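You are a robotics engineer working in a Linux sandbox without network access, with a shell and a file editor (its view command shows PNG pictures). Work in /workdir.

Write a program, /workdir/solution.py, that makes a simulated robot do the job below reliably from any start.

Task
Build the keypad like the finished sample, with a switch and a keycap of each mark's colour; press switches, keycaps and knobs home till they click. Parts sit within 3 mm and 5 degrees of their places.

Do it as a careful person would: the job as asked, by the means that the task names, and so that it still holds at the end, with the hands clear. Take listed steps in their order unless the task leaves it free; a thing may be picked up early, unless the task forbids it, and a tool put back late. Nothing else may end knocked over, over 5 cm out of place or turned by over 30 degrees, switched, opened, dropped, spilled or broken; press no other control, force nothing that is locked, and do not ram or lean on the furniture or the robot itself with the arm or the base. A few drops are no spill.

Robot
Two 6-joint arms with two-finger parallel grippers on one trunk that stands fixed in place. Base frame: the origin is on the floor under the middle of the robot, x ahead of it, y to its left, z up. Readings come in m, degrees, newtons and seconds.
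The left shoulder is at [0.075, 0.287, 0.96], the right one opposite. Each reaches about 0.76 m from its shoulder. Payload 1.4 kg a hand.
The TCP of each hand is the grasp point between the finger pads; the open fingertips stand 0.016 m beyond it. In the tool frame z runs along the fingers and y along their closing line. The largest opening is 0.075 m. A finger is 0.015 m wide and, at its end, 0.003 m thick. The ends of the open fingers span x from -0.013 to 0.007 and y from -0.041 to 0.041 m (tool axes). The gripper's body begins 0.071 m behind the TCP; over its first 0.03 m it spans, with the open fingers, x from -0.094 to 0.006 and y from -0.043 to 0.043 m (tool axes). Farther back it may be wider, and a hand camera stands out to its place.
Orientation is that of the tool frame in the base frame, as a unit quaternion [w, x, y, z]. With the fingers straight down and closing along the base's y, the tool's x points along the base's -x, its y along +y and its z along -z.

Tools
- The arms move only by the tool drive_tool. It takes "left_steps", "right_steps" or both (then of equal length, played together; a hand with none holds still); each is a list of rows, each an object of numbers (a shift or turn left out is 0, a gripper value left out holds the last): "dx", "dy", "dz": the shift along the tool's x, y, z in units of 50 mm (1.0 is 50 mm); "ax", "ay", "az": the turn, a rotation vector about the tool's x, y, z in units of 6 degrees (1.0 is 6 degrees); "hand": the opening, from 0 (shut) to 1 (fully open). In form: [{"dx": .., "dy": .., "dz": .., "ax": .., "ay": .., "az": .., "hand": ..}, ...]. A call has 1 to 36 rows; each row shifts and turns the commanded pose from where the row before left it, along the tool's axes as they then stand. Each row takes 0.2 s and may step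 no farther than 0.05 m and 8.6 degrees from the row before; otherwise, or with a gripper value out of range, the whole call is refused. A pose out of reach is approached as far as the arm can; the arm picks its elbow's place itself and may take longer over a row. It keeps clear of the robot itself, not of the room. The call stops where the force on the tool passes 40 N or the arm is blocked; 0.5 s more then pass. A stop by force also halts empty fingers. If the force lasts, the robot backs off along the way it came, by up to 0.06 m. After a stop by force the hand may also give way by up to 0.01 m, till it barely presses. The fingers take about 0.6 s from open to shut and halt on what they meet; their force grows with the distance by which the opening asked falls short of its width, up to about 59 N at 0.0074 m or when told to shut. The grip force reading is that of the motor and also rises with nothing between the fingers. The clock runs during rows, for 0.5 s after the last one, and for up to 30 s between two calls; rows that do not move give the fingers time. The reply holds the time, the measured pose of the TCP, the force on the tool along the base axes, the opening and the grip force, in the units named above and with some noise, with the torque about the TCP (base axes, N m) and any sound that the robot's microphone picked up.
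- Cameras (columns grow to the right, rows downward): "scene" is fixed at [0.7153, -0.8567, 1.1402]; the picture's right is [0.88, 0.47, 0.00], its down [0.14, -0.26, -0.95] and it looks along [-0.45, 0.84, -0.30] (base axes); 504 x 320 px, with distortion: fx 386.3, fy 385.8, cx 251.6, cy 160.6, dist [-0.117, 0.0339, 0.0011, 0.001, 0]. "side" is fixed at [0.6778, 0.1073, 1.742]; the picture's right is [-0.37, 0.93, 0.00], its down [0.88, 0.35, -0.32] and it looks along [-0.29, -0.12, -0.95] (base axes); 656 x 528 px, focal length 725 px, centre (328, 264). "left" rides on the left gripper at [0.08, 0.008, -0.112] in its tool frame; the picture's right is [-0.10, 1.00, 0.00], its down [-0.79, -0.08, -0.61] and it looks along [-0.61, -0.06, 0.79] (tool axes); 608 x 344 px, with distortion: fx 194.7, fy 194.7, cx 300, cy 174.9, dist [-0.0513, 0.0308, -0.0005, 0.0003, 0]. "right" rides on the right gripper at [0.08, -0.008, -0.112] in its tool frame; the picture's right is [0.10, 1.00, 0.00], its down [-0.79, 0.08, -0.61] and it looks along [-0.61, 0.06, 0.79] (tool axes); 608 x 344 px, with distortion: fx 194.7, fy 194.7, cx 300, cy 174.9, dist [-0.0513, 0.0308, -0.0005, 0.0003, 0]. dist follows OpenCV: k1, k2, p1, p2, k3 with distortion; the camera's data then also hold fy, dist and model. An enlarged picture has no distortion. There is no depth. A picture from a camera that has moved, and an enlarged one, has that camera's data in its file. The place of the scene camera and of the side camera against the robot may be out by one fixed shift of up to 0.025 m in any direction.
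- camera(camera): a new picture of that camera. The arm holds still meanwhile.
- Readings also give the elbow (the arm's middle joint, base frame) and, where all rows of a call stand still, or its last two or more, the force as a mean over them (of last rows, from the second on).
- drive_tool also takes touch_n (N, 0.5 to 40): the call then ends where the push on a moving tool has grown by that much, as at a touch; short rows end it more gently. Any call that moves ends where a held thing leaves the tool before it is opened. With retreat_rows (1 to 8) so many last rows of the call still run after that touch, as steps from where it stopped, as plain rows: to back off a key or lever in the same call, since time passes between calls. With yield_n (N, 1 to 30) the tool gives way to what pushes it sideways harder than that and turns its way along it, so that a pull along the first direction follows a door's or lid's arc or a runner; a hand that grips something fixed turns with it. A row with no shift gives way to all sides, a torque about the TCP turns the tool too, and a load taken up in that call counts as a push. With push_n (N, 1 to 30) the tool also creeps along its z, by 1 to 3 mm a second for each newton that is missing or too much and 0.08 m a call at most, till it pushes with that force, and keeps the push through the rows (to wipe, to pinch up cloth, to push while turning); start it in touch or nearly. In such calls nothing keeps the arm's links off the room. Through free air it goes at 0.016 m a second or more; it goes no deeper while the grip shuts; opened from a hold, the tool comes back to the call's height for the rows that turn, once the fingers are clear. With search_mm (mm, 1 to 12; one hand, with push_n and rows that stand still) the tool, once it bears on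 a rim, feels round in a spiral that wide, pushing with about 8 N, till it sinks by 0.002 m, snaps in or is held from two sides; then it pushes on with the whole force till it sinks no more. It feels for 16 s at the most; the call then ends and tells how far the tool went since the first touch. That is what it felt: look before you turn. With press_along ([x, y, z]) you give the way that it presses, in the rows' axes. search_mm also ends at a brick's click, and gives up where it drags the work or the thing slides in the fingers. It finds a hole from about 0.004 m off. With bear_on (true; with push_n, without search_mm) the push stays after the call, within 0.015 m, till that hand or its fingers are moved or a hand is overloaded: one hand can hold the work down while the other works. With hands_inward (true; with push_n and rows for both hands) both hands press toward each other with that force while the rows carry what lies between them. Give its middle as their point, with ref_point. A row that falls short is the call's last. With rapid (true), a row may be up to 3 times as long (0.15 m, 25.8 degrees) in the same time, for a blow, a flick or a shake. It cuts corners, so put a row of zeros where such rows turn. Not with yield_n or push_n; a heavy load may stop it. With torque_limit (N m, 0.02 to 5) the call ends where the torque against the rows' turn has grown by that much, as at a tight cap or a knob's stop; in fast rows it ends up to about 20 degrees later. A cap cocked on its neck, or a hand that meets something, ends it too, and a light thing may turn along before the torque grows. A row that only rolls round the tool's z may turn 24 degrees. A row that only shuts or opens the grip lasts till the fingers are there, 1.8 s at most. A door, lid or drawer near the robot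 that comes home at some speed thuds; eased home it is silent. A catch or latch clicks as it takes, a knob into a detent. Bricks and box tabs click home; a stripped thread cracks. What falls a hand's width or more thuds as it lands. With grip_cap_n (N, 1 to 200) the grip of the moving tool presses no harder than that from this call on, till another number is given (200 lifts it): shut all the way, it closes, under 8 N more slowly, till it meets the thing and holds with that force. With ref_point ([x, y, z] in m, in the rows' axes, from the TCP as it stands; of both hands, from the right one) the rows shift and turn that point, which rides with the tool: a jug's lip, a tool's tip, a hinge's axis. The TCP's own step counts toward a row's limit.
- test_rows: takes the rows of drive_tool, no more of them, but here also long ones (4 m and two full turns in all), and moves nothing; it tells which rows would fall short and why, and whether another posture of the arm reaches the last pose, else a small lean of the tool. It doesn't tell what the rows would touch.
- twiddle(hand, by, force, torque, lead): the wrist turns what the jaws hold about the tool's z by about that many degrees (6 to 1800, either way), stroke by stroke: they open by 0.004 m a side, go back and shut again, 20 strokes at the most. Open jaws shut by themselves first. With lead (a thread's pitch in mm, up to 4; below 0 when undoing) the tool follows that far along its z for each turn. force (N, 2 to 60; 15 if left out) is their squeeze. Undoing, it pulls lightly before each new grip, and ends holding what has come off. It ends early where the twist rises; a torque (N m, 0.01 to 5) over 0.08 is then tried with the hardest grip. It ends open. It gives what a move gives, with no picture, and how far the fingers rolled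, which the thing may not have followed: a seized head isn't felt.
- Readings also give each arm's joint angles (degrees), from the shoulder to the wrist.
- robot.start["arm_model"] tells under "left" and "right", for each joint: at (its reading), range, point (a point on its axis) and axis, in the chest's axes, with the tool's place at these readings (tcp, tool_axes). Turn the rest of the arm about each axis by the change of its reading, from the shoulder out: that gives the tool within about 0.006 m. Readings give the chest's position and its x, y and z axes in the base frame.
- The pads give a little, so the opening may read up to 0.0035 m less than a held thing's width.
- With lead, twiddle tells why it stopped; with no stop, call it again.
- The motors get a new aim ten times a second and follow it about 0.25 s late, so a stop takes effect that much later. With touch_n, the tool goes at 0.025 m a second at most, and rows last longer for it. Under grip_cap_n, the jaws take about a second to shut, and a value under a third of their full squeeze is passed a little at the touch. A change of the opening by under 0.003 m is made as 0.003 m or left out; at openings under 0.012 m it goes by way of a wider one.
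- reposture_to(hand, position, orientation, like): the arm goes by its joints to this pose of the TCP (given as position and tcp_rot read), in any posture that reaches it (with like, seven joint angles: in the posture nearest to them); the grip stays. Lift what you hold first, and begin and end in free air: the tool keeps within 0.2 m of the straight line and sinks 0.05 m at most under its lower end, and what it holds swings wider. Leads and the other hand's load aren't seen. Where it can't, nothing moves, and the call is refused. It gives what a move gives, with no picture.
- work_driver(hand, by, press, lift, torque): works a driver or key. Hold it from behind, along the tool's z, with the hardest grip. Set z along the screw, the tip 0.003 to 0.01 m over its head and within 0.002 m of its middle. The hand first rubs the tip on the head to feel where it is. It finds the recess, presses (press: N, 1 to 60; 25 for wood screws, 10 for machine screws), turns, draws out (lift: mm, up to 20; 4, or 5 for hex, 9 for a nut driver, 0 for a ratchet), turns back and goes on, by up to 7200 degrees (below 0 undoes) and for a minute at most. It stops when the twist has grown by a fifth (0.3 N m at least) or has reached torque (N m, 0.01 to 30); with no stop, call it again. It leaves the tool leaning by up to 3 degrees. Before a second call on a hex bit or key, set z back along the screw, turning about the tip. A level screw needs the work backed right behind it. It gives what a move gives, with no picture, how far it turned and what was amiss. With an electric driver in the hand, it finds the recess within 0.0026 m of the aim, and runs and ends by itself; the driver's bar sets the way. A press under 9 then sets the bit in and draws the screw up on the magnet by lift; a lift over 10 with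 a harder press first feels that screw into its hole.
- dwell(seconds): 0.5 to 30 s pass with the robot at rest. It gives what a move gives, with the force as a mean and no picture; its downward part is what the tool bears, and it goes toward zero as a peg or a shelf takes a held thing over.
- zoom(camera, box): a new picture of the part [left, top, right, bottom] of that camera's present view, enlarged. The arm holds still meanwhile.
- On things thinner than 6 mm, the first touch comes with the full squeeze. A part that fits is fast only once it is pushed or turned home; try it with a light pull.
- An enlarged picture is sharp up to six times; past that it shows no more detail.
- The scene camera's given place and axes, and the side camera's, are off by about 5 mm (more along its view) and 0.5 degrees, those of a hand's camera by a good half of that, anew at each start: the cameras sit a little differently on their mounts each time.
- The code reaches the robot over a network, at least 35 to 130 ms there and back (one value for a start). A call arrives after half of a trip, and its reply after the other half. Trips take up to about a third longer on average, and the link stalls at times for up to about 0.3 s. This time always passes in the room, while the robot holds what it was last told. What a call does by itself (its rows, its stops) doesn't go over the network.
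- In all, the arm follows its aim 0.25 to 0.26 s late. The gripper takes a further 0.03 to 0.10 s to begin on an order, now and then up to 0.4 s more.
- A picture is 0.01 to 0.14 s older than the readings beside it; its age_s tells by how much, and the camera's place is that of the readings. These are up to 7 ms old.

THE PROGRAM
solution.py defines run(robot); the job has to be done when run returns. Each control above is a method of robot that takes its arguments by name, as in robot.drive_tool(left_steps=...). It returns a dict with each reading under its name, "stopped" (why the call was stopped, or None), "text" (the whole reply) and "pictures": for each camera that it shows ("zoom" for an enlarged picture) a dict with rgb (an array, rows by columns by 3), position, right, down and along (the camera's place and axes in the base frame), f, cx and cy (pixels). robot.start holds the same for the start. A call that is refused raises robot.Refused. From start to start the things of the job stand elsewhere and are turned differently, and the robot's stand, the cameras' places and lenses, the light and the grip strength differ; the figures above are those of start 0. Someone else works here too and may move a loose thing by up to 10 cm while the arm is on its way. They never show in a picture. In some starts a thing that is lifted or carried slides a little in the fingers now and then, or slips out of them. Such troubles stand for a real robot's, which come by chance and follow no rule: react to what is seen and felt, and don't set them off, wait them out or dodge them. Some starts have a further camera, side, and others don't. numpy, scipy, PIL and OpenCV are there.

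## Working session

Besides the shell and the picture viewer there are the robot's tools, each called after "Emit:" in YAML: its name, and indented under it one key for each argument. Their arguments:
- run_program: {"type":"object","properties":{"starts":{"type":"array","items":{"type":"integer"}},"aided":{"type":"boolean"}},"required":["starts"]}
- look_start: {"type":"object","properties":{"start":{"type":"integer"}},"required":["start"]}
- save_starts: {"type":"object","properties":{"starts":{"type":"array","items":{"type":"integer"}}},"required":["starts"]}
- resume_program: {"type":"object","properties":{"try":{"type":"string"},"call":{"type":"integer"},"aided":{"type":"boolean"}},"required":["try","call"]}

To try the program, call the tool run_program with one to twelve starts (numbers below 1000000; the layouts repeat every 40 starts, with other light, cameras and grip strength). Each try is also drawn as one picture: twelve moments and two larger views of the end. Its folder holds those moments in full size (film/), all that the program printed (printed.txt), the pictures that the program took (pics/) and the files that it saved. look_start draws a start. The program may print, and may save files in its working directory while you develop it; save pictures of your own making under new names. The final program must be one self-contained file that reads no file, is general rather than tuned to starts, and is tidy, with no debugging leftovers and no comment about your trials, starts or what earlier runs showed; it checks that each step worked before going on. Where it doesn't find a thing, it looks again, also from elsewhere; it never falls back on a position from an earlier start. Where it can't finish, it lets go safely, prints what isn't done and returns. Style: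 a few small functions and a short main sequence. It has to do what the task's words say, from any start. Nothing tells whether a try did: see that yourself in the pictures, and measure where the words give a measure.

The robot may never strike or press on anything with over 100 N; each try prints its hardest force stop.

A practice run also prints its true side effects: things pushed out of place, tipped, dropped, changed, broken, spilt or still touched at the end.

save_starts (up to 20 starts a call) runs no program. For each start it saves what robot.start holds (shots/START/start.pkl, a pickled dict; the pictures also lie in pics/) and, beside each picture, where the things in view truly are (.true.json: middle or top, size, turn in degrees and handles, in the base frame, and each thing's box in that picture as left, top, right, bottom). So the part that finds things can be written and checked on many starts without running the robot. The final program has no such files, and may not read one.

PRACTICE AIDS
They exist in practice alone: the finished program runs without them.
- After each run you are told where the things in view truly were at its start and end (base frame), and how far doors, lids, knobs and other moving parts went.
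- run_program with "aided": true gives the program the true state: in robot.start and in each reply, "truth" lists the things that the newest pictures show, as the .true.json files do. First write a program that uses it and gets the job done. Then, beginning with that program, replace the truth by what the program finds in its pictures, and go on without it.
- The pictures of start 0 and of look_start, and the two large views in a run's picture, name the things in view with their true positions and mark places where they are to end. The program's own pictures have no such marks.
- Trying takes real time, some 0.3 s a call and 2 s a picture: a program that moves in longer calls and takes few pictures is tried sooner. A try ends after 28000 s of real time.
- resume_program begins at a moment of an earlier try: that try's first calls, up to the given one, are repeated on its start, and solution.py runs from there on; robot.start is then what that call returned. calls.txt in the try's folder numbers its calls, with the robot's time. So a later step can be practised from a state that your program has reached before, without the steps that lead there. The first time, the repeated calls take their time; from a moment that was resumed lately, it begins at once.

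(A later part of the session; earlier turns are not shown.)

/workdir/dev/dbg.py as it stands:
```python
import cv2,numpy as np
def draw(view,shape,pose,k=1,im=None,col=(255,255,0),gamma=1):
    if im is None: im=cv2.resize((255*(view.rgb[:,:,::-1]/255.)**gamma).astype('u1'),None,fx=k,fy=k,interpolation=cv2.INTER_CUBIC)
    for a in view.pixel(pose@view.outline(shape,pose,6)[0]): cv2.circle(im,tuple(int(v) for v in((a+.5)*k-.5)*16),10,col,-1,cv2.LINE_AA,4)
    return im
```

```bash
cd /workdir/dev; cat src/g_job.py
```

```text
# ---------------------------------------------------------------- taking a part

def close_in(bench, plan):
    """Goes over a part until a look from there bears out the part and one of the grasps planned for it."""
    arm = None
    for visit in range(7):
        grasp = min(plan(), key=lambda way: way.cost + way.arm.parked * (0.3 + visit ** 2))
        part, hover = grasp.part, (grasp.pose @ grasp.hand).raised(HOVER)
        in_sight = grasp.arm is arm and apart(hover, arm.hand) < 0.05 and part.quality > 0.45
        in_sight = in_sight and (visit > 2 or turn_between(hover, arm.hand) < 35 * DEG)
        arm = bench.use(grasp.arm.side)
        arm.travel(hover, opening_for(grasp.width))
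        if in_sight:
            return grasp
        bench.lost_at = part.pose.p
        if part.kind.case:
            see_case(bench, arm, bench.case.inv @ part.pose.p, wide=True)
            continue
        view = arm.look(part.pose.p, 1.7 if part.kind.large else 2.2)
        bench.loose.remove(part)
        if part.kind is BEZEL:
            pose, quality = track(view, BEZEL.shape, part.pose, 0.035, 8)
            if quality > 0.5:
                bench.note(Part(BEZEL, part.colour, arm.level(pose) @ pose, quality))
        else:
            bench.scan_parts(view, afresh=True)
    raise Setback("it is not where it was seen")


def reach_round(grasp):
    """Lowers the open fingers until the camera shows the part between them as planned. Returns its pose."""
    arm, kind, pose, blocked = grasp.arm, grasp.part.kind, grasp.pose, 0
    tolerance = np.array([1.5, 2.5, 0.55 if kind.turns == 4 else 1.0]) * MM * (1.7 if kind is KNOB else 1)
    for step in range(7):
        arm.approach((pose @ grasp.hand).raised(0.016 if step == 0 else 0))
        arm.learn(0.8 if step == 0 else 0.5)
        view = arm.look(pose @ [0, 0, kind.grip + 3 * MM], 2 if kind.large else 6)
        guesses = [pose] if step or kind is KNOB else [pose.turned(k * DEG) for k in (-4, -2, 0, 2, 4)]
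        guess = view.align(kind.shape, guesses, int((0.009 if step == 0 else 0.004) * view.scale(pose.p)))
        pose, quality = view.refine(kind.shape, flat(*guess.p, guess.yaw), 0.01, doubt(kind), (12, 8, 6, 4, 3, 2))
        if quality < 0.35:
            raise Setback("it is not where it was seen")
        miss = (pose.inv @ arm.hand).p - grasp.hand.p
        if step and np.all(np.abs(miss) < tolerance * (0.85 + 0.15 * step)):
            return pose
        blocked = blocked + 1 if step and miss[2] > 3.5 * MM else 0
        if blocked == 3:
            break
    raise Setback("the hand does not get round it")


def take(bench, grasp):
    arm, part, kind = grasp.arm, grasp.part, grasp.part.kind
    bench.loose = [other for other in bench.loose if other is not part
                   and (kind is KNOB or other not in bench.known(kind, part.colour))]
    pose = reach_round(grasp)
    held, part.pose = arm.hand.inv @ pose, flat(*pose.p, pose.yaw)
    arm.grip(0)
    if not kind.width - 3.8 * MM < arm.opening < grasp.width + 2 * MM:
        arm.grip(opening_for(grasp.width))
        raise Setback("the fingers missed it")
    arm.holding = part
    arm.held = arm.gripped = Pose(held.p * [1, 0, 1], rot(np.cross(held.R[:, 1], grasp.hand.R[1])) @ held.R)


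def let_go(arm, by):
    arm.holding = None
    arm.grip(arm.opening + by)
    arm.rise()


def put_down(bench, arm, pose):
    part = arm.holding
    if part.kind.case:
        carry_case(bench, arm, pose)
    else:
        arm.travel(flat(*pose.p[:2], TABLE + HOVER, pose.yaw) @ arm.held.inv)
    arm.lift(part.pose.p[2] + 0.008 - (arm.hand @ arm.held).p[2], pace=0.008)
    arm.settle()
    pose = arm.hand @ arm.held
    if part.kind.case:
        bench.case = flat(*pose.p, pose.yaw) @ part.kind.case
    else:
        bench.note(Part(part.kind, part.colour, flat(*pose.p, pose.yaw), 1.0))
    let_go(arm, 0.012)


def carry_case(bench, arm, goal):
    """Carries the case slowly and level, just above the parts on the table."""
    case, height = arm.holding, arm.holding.pose.p[2] + 0.042
    arm.lift(height + 0.01 - (arm.hand @ arm.held).p[2], pace=0.007)
    see_held(arm, arm.look(arm.hand @ arm.held @ case.kind.case.p, 1.8))
    start, height = arm.hand @ arm.held, height + arm.aim.p[2] - arm.tcp.p[2]
    route = case_route(bench, arm, *(flat(*pose.p[:2], height, pose.yaw) for pose in (start, goal)))
    if not arm.drive([pose @ arm.held.inv @ arm.skew.inv for pose in route]):
        raise Setback("the arm is blocked")
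    see_held(arm, arm.look(arm.hand @ arm.held @ case.kind.case.p, 1.8))


def move(bench, plan):
    """Takes a part, and sets it down again if the plan is for a stop on the table."""
    grasp = close_in(bench, plan)
    take(bench, grasp)
    if grasp.stop:
        put_down(bench, grasp.arm, grasp.target)
    return grasp


def fetch(bench, kind, colour, seat):
    """Gets a part into the hand that is to fit it. Returns that arm and the part's pose in the case."""
    for stops in range(3):
        grasp = move(bench, lambda: ways_to_seat(bench, bench.locate(kind, colour), seat, may_stop=stops < 2))
        if not grasp.stop:
            return grasp.arm, grasp.target


def clear_site(bench):
    """Grasps that take one of the parts off the work site."""
    parts = blockers(bench)
    if not parts:
        raise Setback("the place is empty after all")
    return ways_aside(bench, max(parts, key=lambda part: part.quality), nearest_side(bench.site.p))


def blockers(bench):
    return [part for part, there in zip(bench.loose, in_the_way(bench, bench.site.p, bench.site.R)) if there]


def draw_case_near(bench):
    """Carries the case to where the arms can work on it upright and press hard, after clearing that place."""
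    checked = None
    for _ in range(14):
        with setbacks(bench, "case"):
            bench.find_case()
            bench.site = site = work_site(bench)
            if not site:
                return
            if not checked or apart(site, checked) > 0.05:
                bench.visit((nearest_side(site.p), site.p[0] + 0.03, site.p[1]))
                checked = site
            elif blockers(bench):
                move(bench, lambda: clear_site(bench))
            else:
                checked = None
                arm = move(bench, lambda: ways_to_site(bench)).arm
                arm.grip(0.05)
                see_case(bench, arm, bench.case.inv @ arm.hand.p * [0.5, 0, 0], wide=True)
    bench.site = None


# ---------------------------------------------------------------- fitting a part

FORCES = (9, 16, 22, 28)


def see_held(arm, view, screens=()):
    """Measures how the part lies in the fingers, in which it may have slid or turned."""
    kind, sight, pads = arm.holding.kind, arm.gripped.p - arm.mount.p, view.screens
    view.screens = [*pads, *screens]
    drift = sight * (sight @ (arm.held.p - arm.gripped.p)) / (sight @ sight)
    prior = arm.hand @ Pose(arm.held.p - drift, arm.gripped.R)
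    pose, quality = view.refine(kind.shape, prior, 0.4 * MM, 0.5 * DEG, (4, 3, 2))
    if quality < 0.55:
        pivot = arm.hand @ Pose(TIP)
        for turn in (0, -4, 4, -8, 8, -13, 13, -19, 19):
            guess = pivot @ Pose(R=rot([0, turn * DEG, 0])) @ pivot.inv @ prior
            guess = view.align(kind.shape, [guess], int(0.006 * view.scale(prior.p)))
            slid, better = view.refine(kind.shape, guess, 1.5 * MM, np.array([0.5, 1.5, 0.5]) * DEG, (6, 4, 3, 2))
            better -= 0.08 + 0.012 * turn_between(slid, prior) / DEG
            if better > max(quality, 0.5):
                pose, quality, arm.gripped = slid, better, arm.hand.inv @ slid
    arm.held = arm.hand.inv @ pose
    view.screens = pads + placed(FRAME if kind is BEZEL else kind.shape, pose)
    if turn_between(pose, prior) > 10 * DEG:
        raise Setback("it has turned in the fingers")


def see_case(bench, arm, point, wide=False):
    """Measures the case's pose, and that of the part in the hand, in a picture around a point of the case."""
    hidden = bool(arm.holding) and arm.holding.kind is BEZEL
    view = arm.look(bench.case @ point, 1.8 if wide or hidden else 4)
    if arm.holding:
        see_held(arm, view, [] if wide or hidden else bench.tall_things())
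    if wide:
        pose, quality = track(view, bench.keypad, bench.case, 0.032, 8)
    else:
        pose, quality = track(view, bench.keypad, bench.case, 0.005, sway=(0.03 if hidden else 1.5) * DEG)
    wrong = [hue_gap(hue, HUES[colour]) > 25 for hue, colour in zip(mark_hues(view, pose), bench.colours)]
    if quality < 0.35 or wide and not hidden and sum(wrong) > 2 and len(bench.fitted) < len(SOCKETS):
        if not wide:
            return see_case(bench, arm, point, wide=True)
        bench.lose_case()
        raise Setback("the case is not where it was seen")
    fix = arm.level(pose) if wide else Pose()
    view.pose, view.screens, bench.case = fix @ view.pose, placed(view.screens, fix), fix @ pose
    return view


def insert(bench, arm, target):
    """Lowers the part onto its seat, again and again around the measured place, until it goes in."""
    kind = arm.holding.kind
    sight = target @ [-0.02 if kind is BEZEL else 0, 0, kind.rim]
    inside = kind.rim - (3 * MM if kind.rim > 0.01 else 1.4 * MM)

    def lower(height, ahead=0.0):
        arm.approach((bench.case @ target @ Pose((ahead, 0, height))) @ arm.held.inv)

    def offset():
        if ((bench.case @ target).inv @ arm.hand @ arm.held).p[2] > inside - 3 * MM:
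            see_case(bench, arm, sight)
        return ((bench.case @ target).inv @ arm.hand @ arm.held).p

    aside = Pose((0, 0.045 if kind is BEZEL else 0, max(kind.rim + 0.024, 0.05 - kind.home)))
    arm.travel(bench.case @ target @ aside @ arm.held.inv)
    see_case(bench, arm, target.p, wide=True)
    for height, gain in ((0.013, 0.8), (0.005, 0.5)):
        lower(kind.rim + height)
        arm.learn(gain)
        offset()
    for ahead in (0, 0, -1, 1, 0, -1, 1, -2, 2, 0, -3, 3):
        lower(kind.rim - kind.plunge, ahead * MM)
        miss = offset()
        if miss[2] > inside:
            arm.learn(0.4, touching=True)
            if norm(miss[:2]) < 1.6 * MM or miss[2] < kind.rim - 0.3 * MM:
                arm.press(3.5, rub=0.003)
                miss = offset()
        if miss[2] < inside and norm(miss[:2]) < 3 * MM:
            arm.lift(-max(0.0, miss[2]) - 2 * MM, pace=0.004)
            return
    raise Setback("it does not go in")


def press_until_click(arm, before, forces):
    for newtons in forces:
        if arm.clicks == before:
            arm.press(newtons)


def set_in(bench, kind, colour, seat):
    """Fetches a part, presses it into its seat and lets go. Returns the arm and the part's pose in the case."""
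    arm, target = fetch(bench, kind, colour, seat)
    before = arm.clicks
    insert(bench, arm, target)
    press_until_click(arm, before, {SWITCH: (9, 14), BEZEL: (4,)}.get(kind, FORCES))
    let_go(arm, 0.004 if kind.turns == 4 else 0.01)
    arm.grip(FULL_OPENING if kind is BEZEL else 0.04)
    return arm, target


def inspect(bench, arm, kind, target):
    """The pose of a part against its seat, or None if it is not there."""
    if kind is BEZEL:
        pose, quality = track(arm.look(bench.case @ target.p, 1.8), kind.shape, bench.case @ target, 0.005)
        return (bench.case @ target).inv @ pose if quality > 0.5 else None
    view = see_case(bench, arm, target.p)
    view.screens += bench.tall_things() + placed(CASE[:1], bench.case)
    seat = bench.case @ target
    fits = [view.refine(kind.shape, seat.raised(height * MM), np.array([0.5, 0.5, 2]) * MM, doubt(kind), (6, 4, 3, 2))
            for height in (0, 1.5, 4, 8)]
    pose, quality = max(fits, key=lambda fit: fit[1])
    return seat.inv @ pose if quality > 0.4 else None


def poke(bench, kind, target):
    """Presses a part home with the closed fingertips. Returns the arm that did."""
    top = target.p + kind.height * UP
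    arm, hand = choose_poke(bench, top)
    bench.use(arm.side).travel((bench.case @ hand).raised(0.04), 0)
    see_case(bench, arm, top, wide=True)
    for height in (0.014, 0.007):
        arm.approach((bench.case @ hand).raised(height))
        arm.learn(0.7)
        see_case(bench, arm, top)
    before = arm.clicks
    arm.approach((bench.case @ hand).raised(-0.003))
    press_until_click(arm, before, FORCES)
    arm.rise()
    arm.grip(0.04)
    return arm


# ---------------------------------------------------------------- the job

@contextmanager
def setbacks(bench, subject):
    """Reports a setback, raises the hands and puts back what they hold, so that the step can be begun anew."""
    try:
        yield
    except (Setback, bench.robot.Refused) as setback:
        print(f"{subject}: {setback}")
        for arm in bench.arms.values():
            with suppress(Setback, bench.robot.Refused):
                if not arm.parked:
                    bench.lost_at = arm.hand.p
                    arm.balked.append(arm.hand)
                    arm.rise()
                if arm.holding:
                    put_down(bench, bench.use(arm.side), arm.holding.pose)


def build(bench, kind, colour, seat):
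    """Fits one part, beginning anew after a setback. True once it is home."""
    bench.begin_step()
    before, target, pokes = bench.clicks, None, 0
    for _ in range(8):
        if bench.vain_searches >= 2:
            break
        with setbacks(bench, f"{colour} {kind.name}"):
            if target:
                bench.find_case()
                pokes, arm = pokes + 1, poke(bench, kind, target)
            else:
                arm, target = set_in(bench, kind, colour, seat)
            pose = inspect(bench, arm, kind, target)
            clicked = bench.clicks > before
            if not pose and not clicked:
                target = None
                raise Setback("it is not in its seat")
            if clicked or not kind.clicks or pokes >= 3:
                bench.fitted.append((kind, target))
                return clicked or not kind.clicks
    return False


def supported(bench, kind, seat):
    """Whether the part that goes beneath one is there."""
    beneath = {KEYCAP: SWITCH, KNOB: BEZEL}.get(kind)
    return not beneath or any(other is beneath and (other.large or apart(pose, seat) < MM) for other, pose in bench.fitted)


def run(robot):
    bench = Bench(robot)
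    with setbacks(bench, "Not done, the keypad"):
        survey(bench)
        draw_case_near(bench)
        for (kind, seat), colour in zip(SEATS, bench.colours):
            if not (supported(bench, kind, seat) and build(bench, kind, colour, seat)):
                print(f"Not done: {colour} {kind.name}")
    for arm in bench.arms.values():
        with setbacks(bench, f"{arm.side} arm"):
            bench.park(arm)
```

```bash
cd /workdir/dev; cat wrap.py; cat mk.sh; cat ed.py
```

```text
"""Debug wrapper: logs and overlays around prog.py."""
import sys,time,pickle,os,traceback; sys.path.insert(0,'/workdir/dev')
import numpy as np,cv2,prog as P
from dbg import draw
np.set_printoptions(precision=1,suppress=True,linewidth=170)
P.Pose.__repr__=lambda s:f'<{(s.p*1000).round(1)} {np.degrees(P.rotvec(s.R)).round(1)}>'
LOG=[None];N=[0];T0=time.time();STAT={}
def log(*a): print(*a,file=LOG[0],flush=True)
def hook(obj,name,after=None,before=None):
    f=getattr(obj,name)
    def g(*a,**k):
        if before: before(*a,**k)
        r=f(*a,**k)
        if after: after(r,*a,**k)
        return r
    setattr(obj,name,g)
def save(view,tag,*pairs):
    im=None
    for (sh,p),c in zip(pairs,((255,255,0),(255,0,255),(0,255,0))*9): im=draw(view,sh,p,im=im,col=c,gamma=.75)
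    if im is None: im=view.rgb[:,:,::-1]
    N[0]+=1;cv2.imwrite(f'v{N[0]:03d}_{tag}.jpg',im);return f'v{N[0]:03d}'
last={}
def a_refine(r,view,shape,*a,**k):
    if not hasattr(view,'fits'): view.fits=[]
    view.fits.append((shape,r[0],r[1]));last['view']=view
hook(P.View,'refine',a_refine)
def a_look(v,arm,*a):
    u=last.get('look')
    if u is not None and last.get('taking') and hasattr(u,'fits'): tk(u,last['hand'])
    last['look']=v;last['hand']=arm.hand
def tk(u,hand):
    sh,p,q=u.fits[-1];log('   take',save(u,'take',(sh,p)),f'q{q:.2f} tip',(p.inv@hand@P.TIP)*1000,f'lean {p.lean/P.DEG:.1f}')
hook(P.Arm,'look',a_look)
def b_take(bench,g):
    last['taking']=True;last['look']=None;R=g.hand.R
    log(f'  plan w{g.width*1000:.0f} {g.part.colour} {g.part.kind.name} {g.arm.side} cost {g.cost:.1f} tilt {np.degrees(np.arctan2(R[0,2],-R[2,2])):.0f} from {g.pose} q{g.part.quality:.2f} to {g.target}',"STOP-OVER" if g.stop else '')
    if g.stop: STAT['relay']=STAT.get('relay',0)+1
def a_take(r,bench,g):
    last['taking']=False;tk(last['look'],last['hand']);log(f'  gripped {g.arm.opening*1000:.1f} lag',g.arm.lag[:3]*1000)
hook(P,'take',a_take,b_take)
def a_send(ok,arm,rows):
    STAT['calls']=STAT.get('calls',0)+1
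hook(P.Arm,'send',a_send)
def a_read(r,arm,reply):
    if reply.get('stopped'): log('  STOP',reply['stopped']);STAT['stops']=STAT.get('stops',0)+1
    for l in reply.get('text','').split('\n'):
        if 'out of reach' in l: log('  SHORT',l[:6],l[55:220]);STAT['short']=STAT.get('short',0)+1
    if reply.get('heard'): log('  heard',reply['heard'])
    last['t']=reply.get('time_s',last.get('t'));last['reply']=reply
hook(P.Arm,'read',a_read)
def a_scan(r,bench,view,afresh=False):
    log('  scan',save(view,'scan',*[(p.kind.shape,p.pose) for p in bench.loose][:27]),len(bench.loose))
hook(P.Bench,'scan_parts',a_scan)
def a_survey(r,bench):
    log('case',bench.case,bench.sureness,'sample',bench.sample,bench.colours[:6])
    for p in bench.loose: log('  ',p.colour,p.kind.name,p.pose,f'{p.quality:.2f}')
    for a in bench.arms.values(): log(a.side,'skew',a.skew,'mount',a.mount)
hook(P,'survey',a_survey)
def a_site(r,bench): log('site',r,'case',bench.case,f"t={last.get('t')}")
hook(P,'work_site',a_site)
def b_onaim(arm): last['aim']=arm.aim,arm.tcp
def a_onaim(r,arm):
    if not r: log('  OFF AIM',arm.side,last['aim'],arm.tcp,[l for l in last['reply']['text'].split('\n') if not l.startswith(('left','right','chest'))]);STAT['offaim']=STAT.get('offaim',0)+1
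hook(P.Arm,'on_aim',a_onaim,b_onaim)
def b_held(arm,view,*a): last['g']=arm.gripped
def a_held(r,arm,view,*a):
    if arm.gripped is not last['g']: log('   SLID',last['g'].inv@arm.gripped)
    if arm.holding.kind.case:
        sc=view.screens;view.screens=sc[:2];log('   carried',save(view,'held',(arm.holding.kind.shape,arm.hand@arm.held)),[round(f[2],2) for f in view.fits],arm.hand@arm.held);view.screens=sc
hook(P,'see_held',a_held,b_held)
def b_insert(bench,arm,target): last['target']=target;last['pecks']=0
hook(P,'insert',None,b_insert)
def a_see(view,bench,arm,point,wide=False):
    pairs=[(bench.keypad,bench.case)];o=f'case q{view.fits[-1][2]:.2f}'
    if arm.holding and 'target' in last:
        pairs.append((arm.holding.kind.shape,arm.hand@arm.held));e=(bench.case@last['target']).inv@arm.hand@arm.held
        o+=f" held q{'/'.join(f'{f[2]:.2f}' for f in view.fits[:-1])} d{(arm.gripped.inv@arm.held).p*1000} rel {e} rim {arm.holding.kind.rim*1000:.1f}"
    sc=view.screens;view.screens=sc[:2];log('   see',save(view,'see',*pairs),'W' if wide else '',o);view.screens=sc
hook(P,'see_case',a_see)
hook(P.Arm,'press',lambda r,arm,n,rub=0:log(f'   press {n}'))
def a_insp(r,bench,arm,kind,target):
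    v=last['view'];b=max(v.fits[-4:],key=lambda f:f[2]);log('  inspect',save(v,'insp',b[:2]),r,f'q{b[2]:.2f}')
hook(P,'inspect',a_insp)
def b_poke(*a): log('  POKE');STAT['poke']=STAT.get('poke',0)+1
hook(P,'poke',None,b_poke)
def b_fit(bench,kind,colour,seat): last['taking']=False;log(f"== {colour} {kind.name} t={last.get('t')} real {time.time()-T0:.0f}")
hook(P,'set_in',None,b_fit)
ONLY=None
RESUME=None
class Counted:
    def __init__(s,r): s.r=r;s.n=0;s.start=r.start;s.Refused=r.Refused
    def __getattr__(s,k):
        f=getattr(s.r,k)
        def g(**a): s.n+=1;return f(**a)
        return g
def snapshot(bench,k):
    import copy
    r=bench.robot;b=copy.copy(bench);b.robot=None;b.arms={s:copy.copy(a) for s,a in bench.arms.items()}
    for a in b.arms.values(): a.robot=None;a.lens={**a.lens,'rgb':np.zeros(a.lens['rgb'].shape,'u1')}
    class Pk(pickle.Pickler):
        def persistent_id(s,o): return o.name if isinstance(o,P.Kind) and not o.case else None
    os.makedirs('st',exist_ok=True);Pk(open(f'st/{r.n}.pkl','wb')).dump((b,k));log(f'#### step {k} call {r.n}')
def restore(robot,f):
    class U(pickle.Unpickler):
        def persistent_load(s,n): return getattr(P,n.upper())
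    b,k=U(open(f,'rb')).load();b.robot=robot
    fresh=P.Bench.__new__(P.Bench)
    for a in b.arms.values(): a.robot=robot
    return b,k
def run(robot):
    robot=Counted(robot);b0=P.build;first=[0]
    def build(bench,kind,colour,seat):
        k=[s is seat for _,s in P.SEATS].index(True)
        if k<first[0]: return True
        snapshot(bench,k);return b0(bench,kind,colour,seat)
    P.build=build
    if RESUME:
        bench,first[0]=restore(robot,RESUME);robot.n=int(RESUME.split('/')[-1][:-4])
        P.Bench=lambda robot:bench;P.survey=P.draw_case_near=lambda bench:None
    if ONLY is not None:
        b=P.build;P.build=lambda bench,kind,colour,seat:b(bench,kind,colour,seat) if ONLY(kind,colour) else True;P.supported=lambda *a:True
    LOG[0]=open('log.txt','w');P.print=lambda *a:(log('!!',*a),last.__setitem__('taking',False),STAT.setdefault('setbacks',[]).append(a[0]))
    try: P.run(robot)
    except Exception: log(traceback.format_exc());raise
    from collections import Counter
    STAT['setbacks']=dict(Counter(STAT.get('setbacks',[])));print(STAT,f'real {time.time()-T0:.0f}');log('END',STAT)
cd /workdir/dev; cat src/*.py > prog.py
def sub(p,*pairs):
    s=open(p).read()
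    for a,b in pairs:
        assert s.count(a)==1,(p,a,s.count(a))
        s=s.replace(a,b)
    open(p,'w').write(s)
def between(p,a,b,new):
    s=open(p).read();i=s.index(a);j=s.index(b,i) if b else len(s)
    open(p,'w').write(s[:i]+new+s[j:])
```

Emit:
run_program:
  starts: [2019,2020,2039,2004,2005,2008,2013,2017]

```text
start 2019: the program ran to its end; ended at 1287 s after 665 calls; force stops 0; side effects: none; picture: runs/030_start2019/film.png
truly, at the start (base frame, m): keypad case middle [0.52, 0.12, 0.768], turned -90.0 degrees; keypad bezel middle [0.387, 0.187, 0.754], turned -95.0 degrees; green key switch middle [0.455, 0.118, 0.758], turned -176.0 degrees; green keycap middle [0.465, -0.135, 0.755], turned -75.0 degrees; red key switch middle [0.419, 0.451, 0.758], turned 33.0 degrees; red keycap middle [0.436, 0.028, 0.755], turned 177.0 degrees; blue key switch middle [0.451, 0.248, 0.758], turned 47.0 degrees; blue keycap middle [0.479, -0.005, 0.755], turned -128.0 degrees; yellow key switch middle [0.405, 0.352, 0.758], turned 91.0 degrees; yellow keycap middle [0.458, 0.193, 0.755], turned 134.0 degrees; purple key switch middle [0.37, 0.316, 0.758], turned 60.0 degrees; purple keycap middle [0.366, -0.005, 0.755], turned 129.0 degrees; orange key switch middle [0.582, 0.15, 0.758], turned 100.0 degrees; orange keycap middle [0.434, -0.058, 0.755], turned -102.0 degrees; brass knob middle [0.58, 0.11, 0.758], turned 72.0 degrees; brass knob middle [0.402, -0.103, 0.758], turned 52.0 degrees
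truly, at the end (base frame, m): keypad case middle [0.52, 0.12, 0.768], turned -90.0 degrees; keypad bezel middle [0.519, 0.12, 0.77], turned -90.0 degrees; green key switch middle [0.519, 0.167, 0.769], turned 90.0 degrees; green keycap middle [0.519, 0.167, 0.777], turned -89.0 degrees; red key switch middle [0.52, 0.148, 0.769], turned -89.0 degrees; red keycap middle [0.52, 0.148, 0.777], turned 91.0 degrees; blue key switch middle [0.52, 0.129, 0.769], turned 0.0 degrees; blue keycap middle [0.52, 0.129, 0.777], turned 179.0 degrees; yellow key switch middle [0.52, 0.11, 0.769], turned 0.0 degrees; yellow keycap middle [0.52, 0.11, 0.777], turned 91.0 degrees; purple key switch middle [0.52, 0.091, 0.769], turned 0.0 degrees; purple keycap middle [0.52, 0.091, 0.777], turned 90.0 degrees; orange key switch middle [0.52, 0.072, 0.769], turned 0.0 degrees; orange keycap middle [0.52, 0.072, 0.777], turned -89.0 degrees; brass knob middle [0.52, 0.044, 0.782], turned 13.0 degrees; brass knob middle [0.519, 0.196, 0.782], turned 160.0 degrees
{'calls': 430, 'poke': 6, 'relay': 5, 'setbacks': {'green keycap: the fingers missed it': 3, 'red keycap: the fingers missed it': 1, 'brass knob: it does not go in': 1}, 'stops': 1} real 994

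start 2020: the program ran to its end; ended at 1510 s after 827 calls; force stops 0; side effects: none; picture: runs/030_start2020/film.png
truly, at the start (base frame, m): keypad case middle [0.573, 0.05, 0.768], turned -88.0 degrees; keypad bezel middle [0.455, 0.02, 0.754], turned -90.0 degrees; green key switch middle [0.49, 0.253, 0.758], turned 66.0 degrees; green keycap middle [0.557, -0.176, 0.755], turned 177.0 degrees; red key switch middle [0.575, -0.094, 0.758], turned -135.0 degrees; red keycap middle [0.593, -0.214, 0.755], turned 139.0 degrees; blue key switch middle [0.631, 0.066, 0.758], turned 25.0 degrees; blue keycap middle [0.471, -0.113, 0.755], turned -170.0 degrees; yellow key switch middle [0.458, 0.187, 0.758], turned -79.0 degrees; yellow keycap middle [0.421, -0.115, 0.755], turned -90.0 degrees; purple key switch middle [0.484, 0.29, 0.758], turned 106.0 degrees; purple keycap middle [0.515, -0.165, 0.755], turned -44.0 degrees; orange key switch middle [0.44, 0.149, 0.758], turned 75.0 degrees; orange keycap middle [0.414, 0.06, 0.755], turned -60.0 degrees; brass knob middle [0.394, 0.004, 0.758], turned 131.0 degrees; brass knob middle [0.566, -0.258, 0.758], turned 155.0 degrees
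truly, at the end (base frame, m): keypad case middle [0.422, 0.224, 0.768], turned -88.0 degrees; keypad bezel middle [0.422, 0.224, 0.77], turned -87.0 degrees; green key switch middle [0.421, 0.272, 0.769], turned 1.0 degrees; green keycap middle [0.421, 0.272, 0.777], turned 92.0 degrees; red key switch middle [0.421, 0.253, 0.769], turned 1.0 degrees; red keycap middle [0.421, 0.253, 0.777], turned -177.0 degrees; blue key switch middle [0.422, 0.234, 0.769], turned 3.0 degrees; blue keycap middle [0.422, 0.234, 0.777], turned -178.0 degrees; yellow key switch middle [0.423, 0.214, 0.769], turned -177.0 degrees; yellow keycap middle [0.423, 0.214, 0.777], turned -87.0 degrees; purple key switch middle [0.424, 0.195, 0.769], turned -87.0 degrees; purple keycap middle [0.424, 0.195, 0.777], turned -88.0 degrees; orange key switch middle [0.424, 0.176, 0.769], turned 3.0 degrees; orange keycap middle [0.424, 0.176, 0.777], turned 92.0 degrees; brass knob middle [0.419, 0.3, 0.782], turned 135.0 degrees; brass knob middle [0.425, 0.148, 0.782], turned 22.0 degrees
{'calls': 555, 'relay': 12, 'poke': 6, 'setbacks': {'red switch: it does not go in': 1, 'orange keycap: it does not go in': 1}} real 1098

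start 2039: the program ran to its end; ended at 1182 s after 668 calls; force stops 0; side effects: none; picture: runs/030_start2039/film.png
truly, at the start (base frame, m): keypad case middle [0.561, 0.081, 0.768], turned -89.0 degrees; keypad bezel middle [0.472, 0.05, 0.754], turned -77.0 degrees; green key switch middle [0.613, 0.17, 0.758], turned -174.0 degrees; green keycap middle [0.43, 0.063, 0.755], turned 64.0 degrees; red key switch middle [0.406, 0.426, 0.758], turned -106.0 degrees; red keycap middle [0.384, 0.118, 0.755], turned -8.0 degrees; blue key switch middle [0.49, 0.195, 0.758], turned 10.0 degrees; blue keycap middle [0.391, -0.078, 0.755], turned -145.0 degrees; yellow key switch middle [0.437, 0.298, 0.758], turned 69.0 degrees; yellow keycap middle [0.627, 0.076, 0.755], turned 156.0 degrees; purple key switch middle [0.448, 0.398, 0.758], turned -9.0 degrees; purple keycap middle [0.542, -0.152, 0.755], turned -33.0 degrees; orange key switch middle [0.41, 0.172, 0.758], turned -70.0 degrees; orange keycap middle [0.502, -0.105, 0.755], turned 39.0 degrees; brass knob middle [0.629, -0.049, 0.758], turned -72.0 degrees; brass knob middle [0.49, -0.215, 0.758], turned 72.0 degrees
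truly, at the end (base frame, m): keypad case middle [0.412, 0.255, 0.768], turned -90.0 degrees; keypad bezel middle [0.412, 0.254, 0.77], turned -89.0 degrees; green key switch middle [0.412, 0.302, 0.769], turned 90.0 degrees; green keycap middle [0.412, 0.302, 0.777], turned 1.0 degrees; red key switch middle [0.412, 0.283, 0.769], turned -180.0 degrees; red keycap middle [0.412, 0.283, 0.777], turned 0.0 degrees; blue key switch middle [0.412, 0.264, 0.769], turned -89.0 degrees; blue keycap middle [0.412, 0.264, 0.777], turned -179.0 degrees; yellow key switch middle [0.412, 0.245, 0.769], turned -89.0 degrees; yellow keycap middle [0.412, 0.245, 0.777], turned 91.0 degrees; purple key switch middle [0.412, 0.226, 0.769], turned -91.0 degrees; purple keycap middle [0.412, 0.226, 0.777], turned -90.0 degrees; orange key switch middle [0.413, 0.207, 0.769], turned -180.0 degrees; orange keycap middle [0.413, 0.207, 0.777], turned 1.0 degrees; brass knob middle [0.413, 0.179, 0.782], turned 155.0 degrees; brass knob middle [0.412, 0.331, 0.782], turned -77.0 degrees
{'calls': 456, 'relay': 10, 'poke': 6, 'setbacks': {}} real 877

start 2004: the program ran to its end; ended at 979 s after 546 calls; force stops 0; side effects: none; picture: runs/030_start2004/film.png
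truly, at the start (base frame, m): keypad case middle [0.551, -0.08, 0.768], turned 105.0 degrees; keypad bezel middle [0.405, -0.03, 0.754], turned -90.0 degrees; green key switch middle [0.451, 0.106, 0.758], turned 25.0 degrees; green keycap middle [0.465, -0.066, 0.755], turned 23.0 degrees; red key switch middle [0.497, 0.052, 0.758], turned 148.0 degrees; red keycap middle [0.453, -0.26, 0.755], turned 89.0 degrees; blue key switch middle [0.396, 0.318, 0.758], turned -46.0 degrees; blue keycap middle [0.456, -0.154, 0.755], turned 89.0 degrees; yellow key switch middle [0.365, 0.196, 0.758], turned 173.0 degrees; yellow keycap middle [0.362, 0.126, 0.755], turned -38.0 degrees; purple key switch middle [0.356, -0.107, 0.758], turned 169.0 degrees; purple keycap middle [0.574, -0.25, 0.755], turned -93.0 degrees; orange key switch middle [0.4, 0.209, 0.758], turned -78.0 degrees; orange keycap middle [0.443, -0.3, 0.755], turned -30.0 degrees; brass knob middle [0.414, -0.153, 0.758], turned -7.0 degrees; brass knob middle [0.393, -0.296, 0.758], turned -172.0 degrees
truly, at the end (base frame, m): keypad case middle [0.502, -0.195, 0.768], turned 91.0 degrees; keypad bezel middle [0.502, -0.195, 0.77], turned -89.0 degrees; green key switch middle [0.503, -0.243, 0.768], turned 1.0 degrees; green keycap middle [0.503, -0.243, 0.777], turned -178.0 degrees; red key switch middle [0.503, -0.224, 0.769], turned -179.0 degrees; red keycap middle [0.503, -0.224, 0.777], turned 91.0 degrees; blue key switch middle [0.502, -0.204, 0.769], turned -89.0 degrees; blue keycap middle [0.502, -0.204, 0.777], turned -178.0 degrees; yellow key switch middle [0.502, -0.185, 0.769], turned 93.0 degrees; yellow keycap middle [0.502, -0.185, 0.777], turned 0.0 degrees; purple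 key switch middle [0.501, -0.166, 0.769], turned -88.0 degrees; purple keycap middle [0.501, -0.166, 0.777], turned 1.0 degrees; orange key switch middle [0.501, -0.147, 0.769], turned -179.0 degrees; orange keycap middle [0.501, -0.147, 0.777], turned 1.0 degrees; brass knob middle [0.5, -0.119, 0.782], turned 9.0 degrees; brass knob middle [0.504, -0.271, 0.782], turned -169.0 degrees
{'calls': 369, 'relay': 6, 'poke': 4, 'setbacks': {}} real 745

start 2005: the program ran to its end; ended at 1318 s after 720 calls; force stops 0; side effects: none; picture: runs/030_start2005/film.png
truly, at the start (base frame, m): keypad case middle [0.54, -0.128, 0.768], turned -93.0 degrees; keypad bezel middle [0.4, -0.094, 0.754], turned -132.0 degrees; green key switch middle [0.426, 0.161, 0.758], turned 166.0 degrees; green keycap middle [0.374, -0.191, 0.755], turned 48.0 degrees; red key switch middle [0.385, 0.096, 0.758], turned 67.0 degrees; red keycap middle [0.419, -0.199, 0.755], turned -60.0 degrees; blue key switch middle [0.418, 0.216, 0.758], turned -88.0 degrees; blue keycap middle [0.412, 0.035, 0.755], turned -151.0 degrees; yellow key switch middle [0.42, 0.116, 0.758], turned 8.0 degrees; yellow keycap middle [0.337, -0.231, 0.755], turned -44.0 degrees; purple key switch middle [0.443, 0.076, 0.758], turned 22.0 degrees; purple keycap middle [0.563, 0.031, 0.755], turned 78.0 degrees; orange key switch middle [0.383, 0.239, 0.758], turned 122.0 degrees; orange keycap middle [0.458, -0.144, 0.755], turned -129.0 degrees; brass knob middle [0.471, -0.234, 0.758], turned -162.0 degrees; brass knob middle [0.445, -0.31, 0.758], turned 150.0 degrees
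truly, at the end (base frame, m): keypad case middle [0.36, 0.04, 0.768], turned -95.0 degrees; keypad bezel middle [0.36, 0.039, 0.77], turned -94.0 degrees; green key switch middle [0.363, 0.087, 0.769], turned 85.0 degrees; green keycap middle [0.363, 0.087, 0.777], turned -5.0 degrees; red key switch middle [0.362, 0.068, 0.769], turned -96.0 degrees; red keycap middle [0.362, 0.068, 0.777], turned -5.0 degrees; blue key switch middle [0.36, 0.049, 0.769], turned 176.0 degrees; blue keycap middle [0.36, 0.049, 0.777], turned 86.0 degrees; yellow key switch middle [0.359, 0.03, 0.769], turned 176.0 degrees; yellow keycap middle [0.359, 0.03, 0.777], turned 85.0 degrees; purple key switch middle [0.357, 0.011, 0.769], turned -4.0 degrees; purple keycap middle [0.357, 0.011, 0.777], turned -4.0 degrees; orange key switch middle [0.356, -0.008, 0.769], turned 85.0 degrees; orange keycap middle [0.356, -0.008, 0.777], turned -4.0 degrees; brass knob middle [0.354, -0.036, 0.782], turned 86.0 degrees; brass knob middle [0.366, 0.115, 0.782], turned 114.0 degrees
{'calls': 475, 'relay': 7, 'setbacks': {'case: the hand does not get round it': 1, 'green keycap: it does not go in': 1, 'green keycap: the case is not where it was seen': 1}, 'poke': 6} real 968

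start 2008: the program ran to its end; ended at 874 s after 491 calls; force stops 0; side effects: none; picture: runs/030_start2008/film.png
truly, at the start (base frame, m): keypad case middle [0.526, -0.019, 0.768], turned -94.0 degrees; keypad bezel middle [0.355, 0.12, 0.754], turned -90.0 degrees; green key switch middle [0.343, 0.451, 0.758], turned 4.0 degrees; green keycap middle [0.468, 0.029, 0.755], turned 160.0 degrees; red key switch middle [0.345, 0.391, 0.758], turned -76.0 degrees; red keycap middle [0.393, -0.065, 0.755], turned -130.0 degrees; blue key switch middle [0.334, 0.275, 0.758], turned 7.0 degrees; blue keycap middle [0.424, 0.163, 0.755], turned 130.0 degrees; yellow key switch middle [0.301, 0.065, 0.758], turned -101.0 degrees; yellow keycap middle [0.421, 0.048, 0.755], turned -167.0 degrees; purple key switch middle [0.443, 0.224, 0.758], turned 24.0 degrees; purple keycap middle [0.443, -0.071, 0.755], turned -1.0 degrees; orange key switch middle [0.322, 0.35, 0.758], turned 38.0 degrees; orange keycap middle [0.426, -0.111, 0.755], turned -142.0 degrees; brass knob middle [0.46, 0.083, 0.758], turned -166.0 degrees; brass knob middle [0.341, -0.008, 0.758], turned 61.0 degrees
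truly, at the end (base frame, m): keypad case middle [0.371, 0.338, 0.768], turned -98.0 degrees; keypad bezel middle [0.372, 0.337, 0.77], turned -98.0 degrees; green key switch middle [0.378, 0.385, 0.769], turned -98.0 degrees; green keycap middle [0.378, 0.385, 0.777], turned 83.0 degrees; red key switch middle [0.376, 0.366, 0.769], turned 172.0 degrees; red keycap middle [0.376, 0.366, 0.777], turned 82.0 degrees; blue key switch middle [0.373, 0.347, 0.769], turned -8.0 degrees; blue keycap middle [0.373, 0.347, 0.777], turned 82.0 degrees; yellow key switch middle [0.37, 0.328, 0.769], turned -99.0 degrees; yellow keycap middle [0.37, 0.328, 0.777], turned 172.0 degrees; purple key switch middle [0.367, 0.309, 0.769], turned -8.0 degrees; purple keycap middle [0.367, 0.309, 0.777], turned -98.0 degrees; orange key switch middle [0.365, 0.291, 0.769], turned -98.0 degrees; orange keycap middle [0.365, 0.291, 0.777], turned 172.0 degrees; brass knob middle [0.361, 0.262, 0.782], turned 174.0 degrees; brass knob middle [0.382, 0.413, 0.782], turned 71.0 degrees
{'calls': 324, 'relay': 4, 'poke': 2, 'setbacks': {}} real 719

start 2013: the program ran to its end; ended at 1553 s after 755 calls; force stops 0; side effects: none; picture: runs/030_start2013/film.png
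truly, at the start (base frame, m): keypad case middle [0.52, -0.03, 0.768], turned -90.0 degrees; keypad bezel middle [0.42, -0.052, 0.754], turned -110.0 degrees; green key switch middle [0.439, 0.151, 0.758], turned -2.0 degrees; green keycap middle [0.57, -0.226, 0.755], turned -131.0 degrees; red key switch middle [0.398, 0.123, 0.758], turned 70.0 degrees; red keycap middle [0.361, 0.133, 0.755], turned -81.0 degrees; blue key switch middle [0.429, 0.243, 0.758], turned -125.0 degrees; blue keycap middle [0.413, 0.081, 0.755], turned -10.0 degrees; yellow key switch middle [0.367, 0.172, 0.758], turned -119.0 degrees; yellow keycap middle [0.556, -0.183, 0.755], turned 9.0 degrees; purple key switch middle [0.417, 0.308, 0.758], turned -8.0 degrees; purple keycap middle [0.589, -0.297, 0.755], turned -171.0 degrees; orange key switch middle [0.347, 0.261, 0.758], turned -171.0 degrees; orange keycap middle [0.429, -0.187, 0.755], turned 175.0 degrees; brass knob middle [0.345, -0.177, 0.758], turned -11.0 degrees; brass knob middle [0.579, -0.038, 0.758], turned 128.0 degrees
truly, at the end (base frame, m): keypad case middle [0.492, -0.195, 0.768], turned -76.0 degrees; keypad bezel middle [0.492, -0.195, 0.77], turned 104.0 degrees; green key switch middle [0.481, -0.149, 0.769], turned -166.0 degrees; green keycap middle [0.481, -0.149, 0.777], turned 105.0 degrees; red key switch middle [0.485, -0.167, 0.769], turned -76.0 degrees; red keycap middle [0.485, -0.167, 0.777], turned 104.0 degrees; blue key switch middle [0.49, -0.186, 0.769], turned 105.0 degrees; blue keycap middle [0.49, -0.186, 0.777], turned -75.0 degrees; yellow key switch middle [0.494, -0.204, 0.769], turned 15.0 degrees; yellow keycap middle [0.494, -0.204, 0.777], turned 14.0 degrees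; purple key switch middle [0.499, -0.223, 0.769], turned -166.0 degrees; purple keycap middle [0.499, -0.223, 0.777], turned 104.0 degrees; orange key switch middle [0.504, -0.241, 0.769], turned 14.0 degrees; orange keycap middle [0.504, -0.241, 0.777], turned 104.0 degrees; brass knob middle [0.474, -0.121, 0.782], turned -15.0 degrees; brass knob middle [0.508, -0.255, 0.787], turned 30.0 degrees
{'calls': 508, 'setbacks': {'case: the case is not where it was seen': 1, 'brass knob: it is not in its seat': 1, 'brass knob: it is not to be seen': 2, 'Not done: brass knob': 1}, 'relay': 11, 'poke': 6} real 1207

start 2017: the program ran to its end; ended at 1106 s after 615 calls; force stops 0; side effects: none; picture: runs/030_start2017/film.png
truly, at the start (base frame, m): keypad case middle [0.509, 0.145, 0.768], turned -94.0 degrees; keypad bezel middle [0.405, 0.12, 0.754], turned -90.0 degrees; green key switch middle [0.4, 0.45, 0.758], turned 102.0 degrees; green keycap middle [0.565, -0.067, 0.755], turned -136.0 degrees; red key switch middle [0.43, 0.246, 0.758], turned -135.0 degrees; red keycap middle [0.413, -0.054, 0.755], turned -17.0 degrees; blue key switch middle [0.574, 0.158, 0.758], turned -3.0 degrees; blue keycap middle [0.349, 0.057, 0.755], turned 99.0 degrees; yellow key switch middle [0.575, 0.085, 0.758], turned 167.0 degrees; yellow keycap middle [0.383, 0.284, 0.755], turned 71.0 degrees; purple key switch middle [0.571, 0.228, 0.758], turned -15.0 degrees; purple keycap middle [0.501, -0.114, 0.755], turned -64.0 degrees; orange key switch middle [0.426, 0.35, 0.758], turned 143.0 degrees; orange keycap middle [0.607, -0.018, 0.755], turned -84.0 degrees; brass knob middle [0.512, -0.024, 0.758], turned 108.0 degrees; brass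 knob middle [0.417, -0.104, 0.758], turned 36.0 degrees
truly, at the end (base frame, m): keypad case middle [0.509, 0.145, 0.768], turned -94.0 degrees; keypad bezel middle [0.509, 0.145, 0.77], turned 87.0 degrees; green key switch middle [0.513, 0.193, 0.769], turned -5.0 degrees; green keycap middle [0.513, 0.193, 0.777], turned -4.0 degrees; red key switch middle [0.511, 0.174, 0.769], turned 176.0 degrees; red keycap middle [0.511, 0.174, 0.777], turned -4.0 degrees; blue key switch middle [0.51, 0.155, 0.769], turned -92.0 degrees; blue keycap middle [0.51, 0.155, 0.777], turned -94.0 degrees; yellow key switch middle [0.509, 0.135, 0.769], turned -93.0 degrees; yellow keycap middle [0.509, 0.135, 0.777], turned 86.0 degrees; purple key switch middle [0.508, 0.116, 0.769], turned -93.0 degrees; purple keycap middle [0.508, 0.116, 0.777], turned -93.0 degrees; orange key switch middle [0.506, 0.097, 0.769], turned -94.0 degrees; orange keycap middle [0.506, 0.097, 0.777], turned -94.0 degrees; brass knob middle [0.505, 0.069, 0.782], turned 102.0 degrees; brass knob middle [0.514, 0.221, 0.782], turned -14.0 degrees
{'calls': 416, 'poke': 6, 'relay': 6, 'short': 2, 'setbacks': {'white bezel: it is out of reach this way': 1}, 'offaim': 1} real 823
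```

```bash
cd /workdir/runs/030_start2013; grep -n "brass knob" log.txt | head; awk '/#### step 14/,0' log.txt | cut -c1-260 | head -90
```

```text
18:   brass knob <[588.7 -34.4 749.1] [-0.3  0.5 -0.1]> 0.54
22:   brass knob <[ 342.6 -170.1  752.1] [ 0.  -0.1 -0. ]> 0.58
359:== brass knob t=1180.4 real 868
361:  plan w20 brass knob right cost 0.0 tilt 0 from <[ 345.6 -172.7  752.4] [ -0.5  -0.2 -75. ]> q0.68 to <[-76.   0.  22.] [0. 0. 0.]> 
374:== brass knob t=1219.3 real 892
376:  plan w20 brass knob right cost 5.1 tilt 36 from <[586.5 -28.3 757.8] [-1.1 -0.5 14.9]> q0.55 to <[ 420. -220.  750.] [  0.   0. -60.]> STOP-OVER
382:  plan w20 brass knob right cost 0.0 tilt 0 from <[ 423.  -227.5  751.8] [ -1.   -1.5 -60. ]> q0.76 to <[76.  0. 22.] [0. 0. 0.]> 
396:!! brass knob: it is not in its seat
397:== brass knob t=1299.9 real 948
412:!! brass knob: it is not to be seen
#### step 14 call 651
== brass knob t=1219.3 real 892
  scan v219 1
  plan w20 brass knob right cost 5.1 tilt 36 from <[586.5 -28.3 757.8] [-1.1 -0.5 14.9]> q0.55 to <[ 420. -220.  750.] [  0.   0. -60.]> STOP-OVER
   take v220 q0.68 tip [ 4.8  3.8 23.8] lean 5.6
   take v221 q0.62 tip [ 3.2 -0.1  3.7] lean 5.0
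   take v222 q0.67 tip [-1.   0.9  6. ] lean 4.8
  gripped 18.5 lag [  1.2  -2.2 -10.2]
  scan v223 1
  plan w20 brass knob right cost 0.0 tilt 0 from <[ 423.  -227.5  751.8] [ -1.   -1.5 -60. ]> q0.76 to <[76.  0. 22.] [0. 0. 0.]> 
   take v224 q0.65 tip [-2.3  0.6 18.8] lean 1.0
   take v225 q0.61 tip [-3.  -0.6  5. ] lean 1.0
  gripped 18.5 lag [-0.6 -1.  -6.1]
   see v226 W case q0.83 held q0.75 d[ 0.2 -0.   0. ] rel <[ 0.4 -4.2 37.6] [ 4.3 -0.4  1.1]> rim 11.4
   see v227  case q0.72 held q0.69 d[ 0.1 -0.  -0.2] rel <[-0.4  0.2 24.8] [ 0.8 -0.5 -0.3]> rim 11.4
   see v228  case q0.75 held q0.88 d[ 0.1 -0.  -0.3] rel <[ 0.   1.3 18.3] [ 0.1 -0.1  0.1]> rim 11.4
   see v229  case q0.81 held q0.76 d[-0.2 -0.1 -0.1] rel <[0.  0.8 7. ] [-0.4  0.5  0. ]> rim 11.4
   press 9
   press 16
   press 22
   press 28
   see v230  case q0.64
  inspect v231 None q0.31
!! brass knob: it is not in its seat
== brass knob t=1299.9 real 948
  scan v232 0
  scan v233 0
  scan v234 0
  scan v235 0
  scan v236 0
  scan v237 1
  scan v238 2
  scan v239 2
  scan v240 2
  scan v241 2
  scan v242 2
  scan v243 2
  scan v244 2
  scan v245 2
!! brass knob: it is not to be seen
== brass knob t=1420.6 real 1074
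  scan v246 2
  scan v247 2
  scan v248 2
  scan v249 2
  scan v250 2
  scan v251 2
  scan v252 2
  scan v253 2
  scan v254 2
  scan v255 2
  scan v256 2
  scan v257 2
  scan v258 2
  scan v259 1
!! brass knob: it is not to be seen
!! Not done: brass knob
END {'calls': 508, 'setbacks': {'case: the case is not where it was seen': 1, 'brass knob: it is not in its seat': 1, 'brass knob: it is not to be seen': 2, 'Not done: brass knob': 1}, 'relay': 11, 'poke': 6}
```

```bash
cd /workdir/runs/030_start2019; awk '/#### step 6 /,/#### step 8 /' log.txt | cut -c1-230 | head -90
```

```text
#### step 6 call 247
== green keycap t=468.6 real 411
  scan v095 14
  plan w18 green keycap right cost 3.8 tilt 20 from <[ 458.6 -128.7  762.4] [ 0.3 -1.7 14. ]> q0.78 to <[430.  70. 750.] [ 0.  0. 30.]> STOP-OVER
   take v096 q0.79 tip [-0.1  1.8 20.9] lean 3.5
   take v097 q0.73 tip [-1.6  0.8  3.1] lean 3.2
!! green keycap: the fingers missed it
== green keycap t=493.3 real 423
  scan v098 13
  scan v099 13
  plan w18 green keycap right cost 4.4 tilt 20 from <[ 466.5 -119.1  757.9] [  0.5  -0.1 -77.1]> q0.76 to <[430.  70. 750.] [ 0.  0. 30.]> STOP-OVER
   take v100 q0.87 tip [-4.9  2.7 18.5] lean 2.4
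!! green keycap: the fingers missed it
== green keycap t=517.8 real 440
  scan v101 13
  scan v102 13
  plan w18 green keycap right cost 3.8 tilt 20 from <[ 467.  -135.9  758.6] [  0.5  -1.7 104.7]> q0.82 to <[430.  70. 750.] [ 0.  0. 30.]> STOP-OVER
   take v103 q0.78 tip [-0.8 -1.4 17.9] lean 2.0
   take v104 q0.81 tip [-2.4 -0.2  3.4] lean 1.7
!! green keycap: the fingers missed it
== green keycap t=548.3 real 460
  scan v105 13
  scan v106 13
  plan w18 green keycap left cost 5.2 tilt 36 from <[ 465.4 -146.8  762. ] [  0.2  -0.4 -78.2]> q0.73 to <[430.  70. 750.] [  0.   0. -90.]> STOP-OVER
   take v107 q0.85 tip [-5.3  3.3 18.8] lean 3.3
   take v108 q0.66 tip [-2.3  1.4  2.6] lean 2.6
  gripped 16.5 lag [-3.  -0.8 -5.1]
  scan v109 11
  plan w18 green keycap left cost 0.1 tilt 4 from <[434.2  71.1 757.4] [  0.   -0.5 -90.2]> q0.64 to <[-47.6   0.   20.4] [0. 0. 0.]> 
   take v110 q0.87 tip [-10.    2.   18.9] lean 4.6
   take v111 q0.81 tip [-7.2  0.7  0.6] lean 4.4
   take v112 q0.81 tip [-6.8  0.2  3. ] lean 4.3
  gripped 16.5 lag [-3.  -0.9 -2.9]
   see v113 W case q0.74 held q0.82 d[0.4 0.1 0.3] rel <[ 0.8  5.  34.7] [-1.  -4.7  0.4]> rim 4.2
   see v114  case q0.72 held q0.86 d[0.4 0.  0.3] rel <[-2.6 -0.2 17.6] [ 0.6 -0.4 -0.6]> rim 4.2
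   see v115  case q0.73 held q0.86 d[0.5 0.  0.2] rel <[-0.1 -0.6  8.7] [-0.1  0.3  0.2]> rim 4.2
   see v116  case q0.66 held q0.73 d[0.5 0.  0.2] rel <[-0.6  0.3  1.8] [-0.1 -0.   0.1]> rim 4.2
  heard snap
   press 9
   see v117  case q0.56
  inspect v118 <[0.2 0.  0.1] [0.4 0.2 0.7]> q0.71
#### step 7 call 332
== red keycap t=630.1 real 515
  scan v119 11
  plan w18 red keycap left cost 0.4 tilt 4 from <[437.5  12.1 759.4] [  0.2  -0.4 -96.7]> q0.71 to <[-28.6   0.   20.4] [0. 0. 0.]> 
   take v120 q0.83 tip [-6.4 -0.  21.1] lean 0.8
   take v121 q0.81 tip [-5.9  0.7  4. ] lean 1.0
  STOP stopped in row 1 (left hand): the held thing left the tool; the commanded pose is now the measured one
!! red keycap: the fingers missed it
== red keycap t=648.3 real 526
  scan v122 13
  scan v123 14
  plan w18 red keycap left cost 1.2 tilt 12 from <[440.6  10.5 757.2] [-0.2 -0.7 -6.7]> q0.74 to <[-28.6   0.   20.4] [0. 0. 0.]> 
   take v124 q0.79 tip [-1.9 -3.8 20.5] lean 7.4
   take v125 q0.78 tip [-3.1 -0.7  1.3] lean 5.5
   take v126 q0.78 tip [-4.9  0.2  3.6] lean 5.4
   take v127 q0.75 tip [-4.8  0.   2.2] lean 5.5
  gripped 16.5 lag [-1.1 -0.1 -3.5]
   see v128 W case q0.69 held q0.81 d[ 0.6 -0.   0.5] rel <[11.3  3.3 30. ] [ 4.9 -3.6  0.1]> rim 4.2
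   see v129  case q0.73 held q0.85 d[ 0.5 -0.   0.4] rel <[-2.   1.4 20.2] [ 1.3 -0.1 -0.6]> rim 4.2
   see v130  case q0.71 held q0.84 d[0.3 0.  0.5] rel <[-0.8 -0.2  9.4] [ 0.3  0.4 -0.2]> rim 4.2
   see v131  case q0.67 held q0.78 d[ 0.6 -0.1  0.4] rel <[-0.3  0.   1.4] [-0.4 -0.1  0.8]> rim 4.2
  heard snap
   press 9
   see v132  case q0.65
  inspect v133 <[ 0.4  0.  -0.1] [ 0.9 -0.4  1.2]> q0.86
#### step 8 call 375
```

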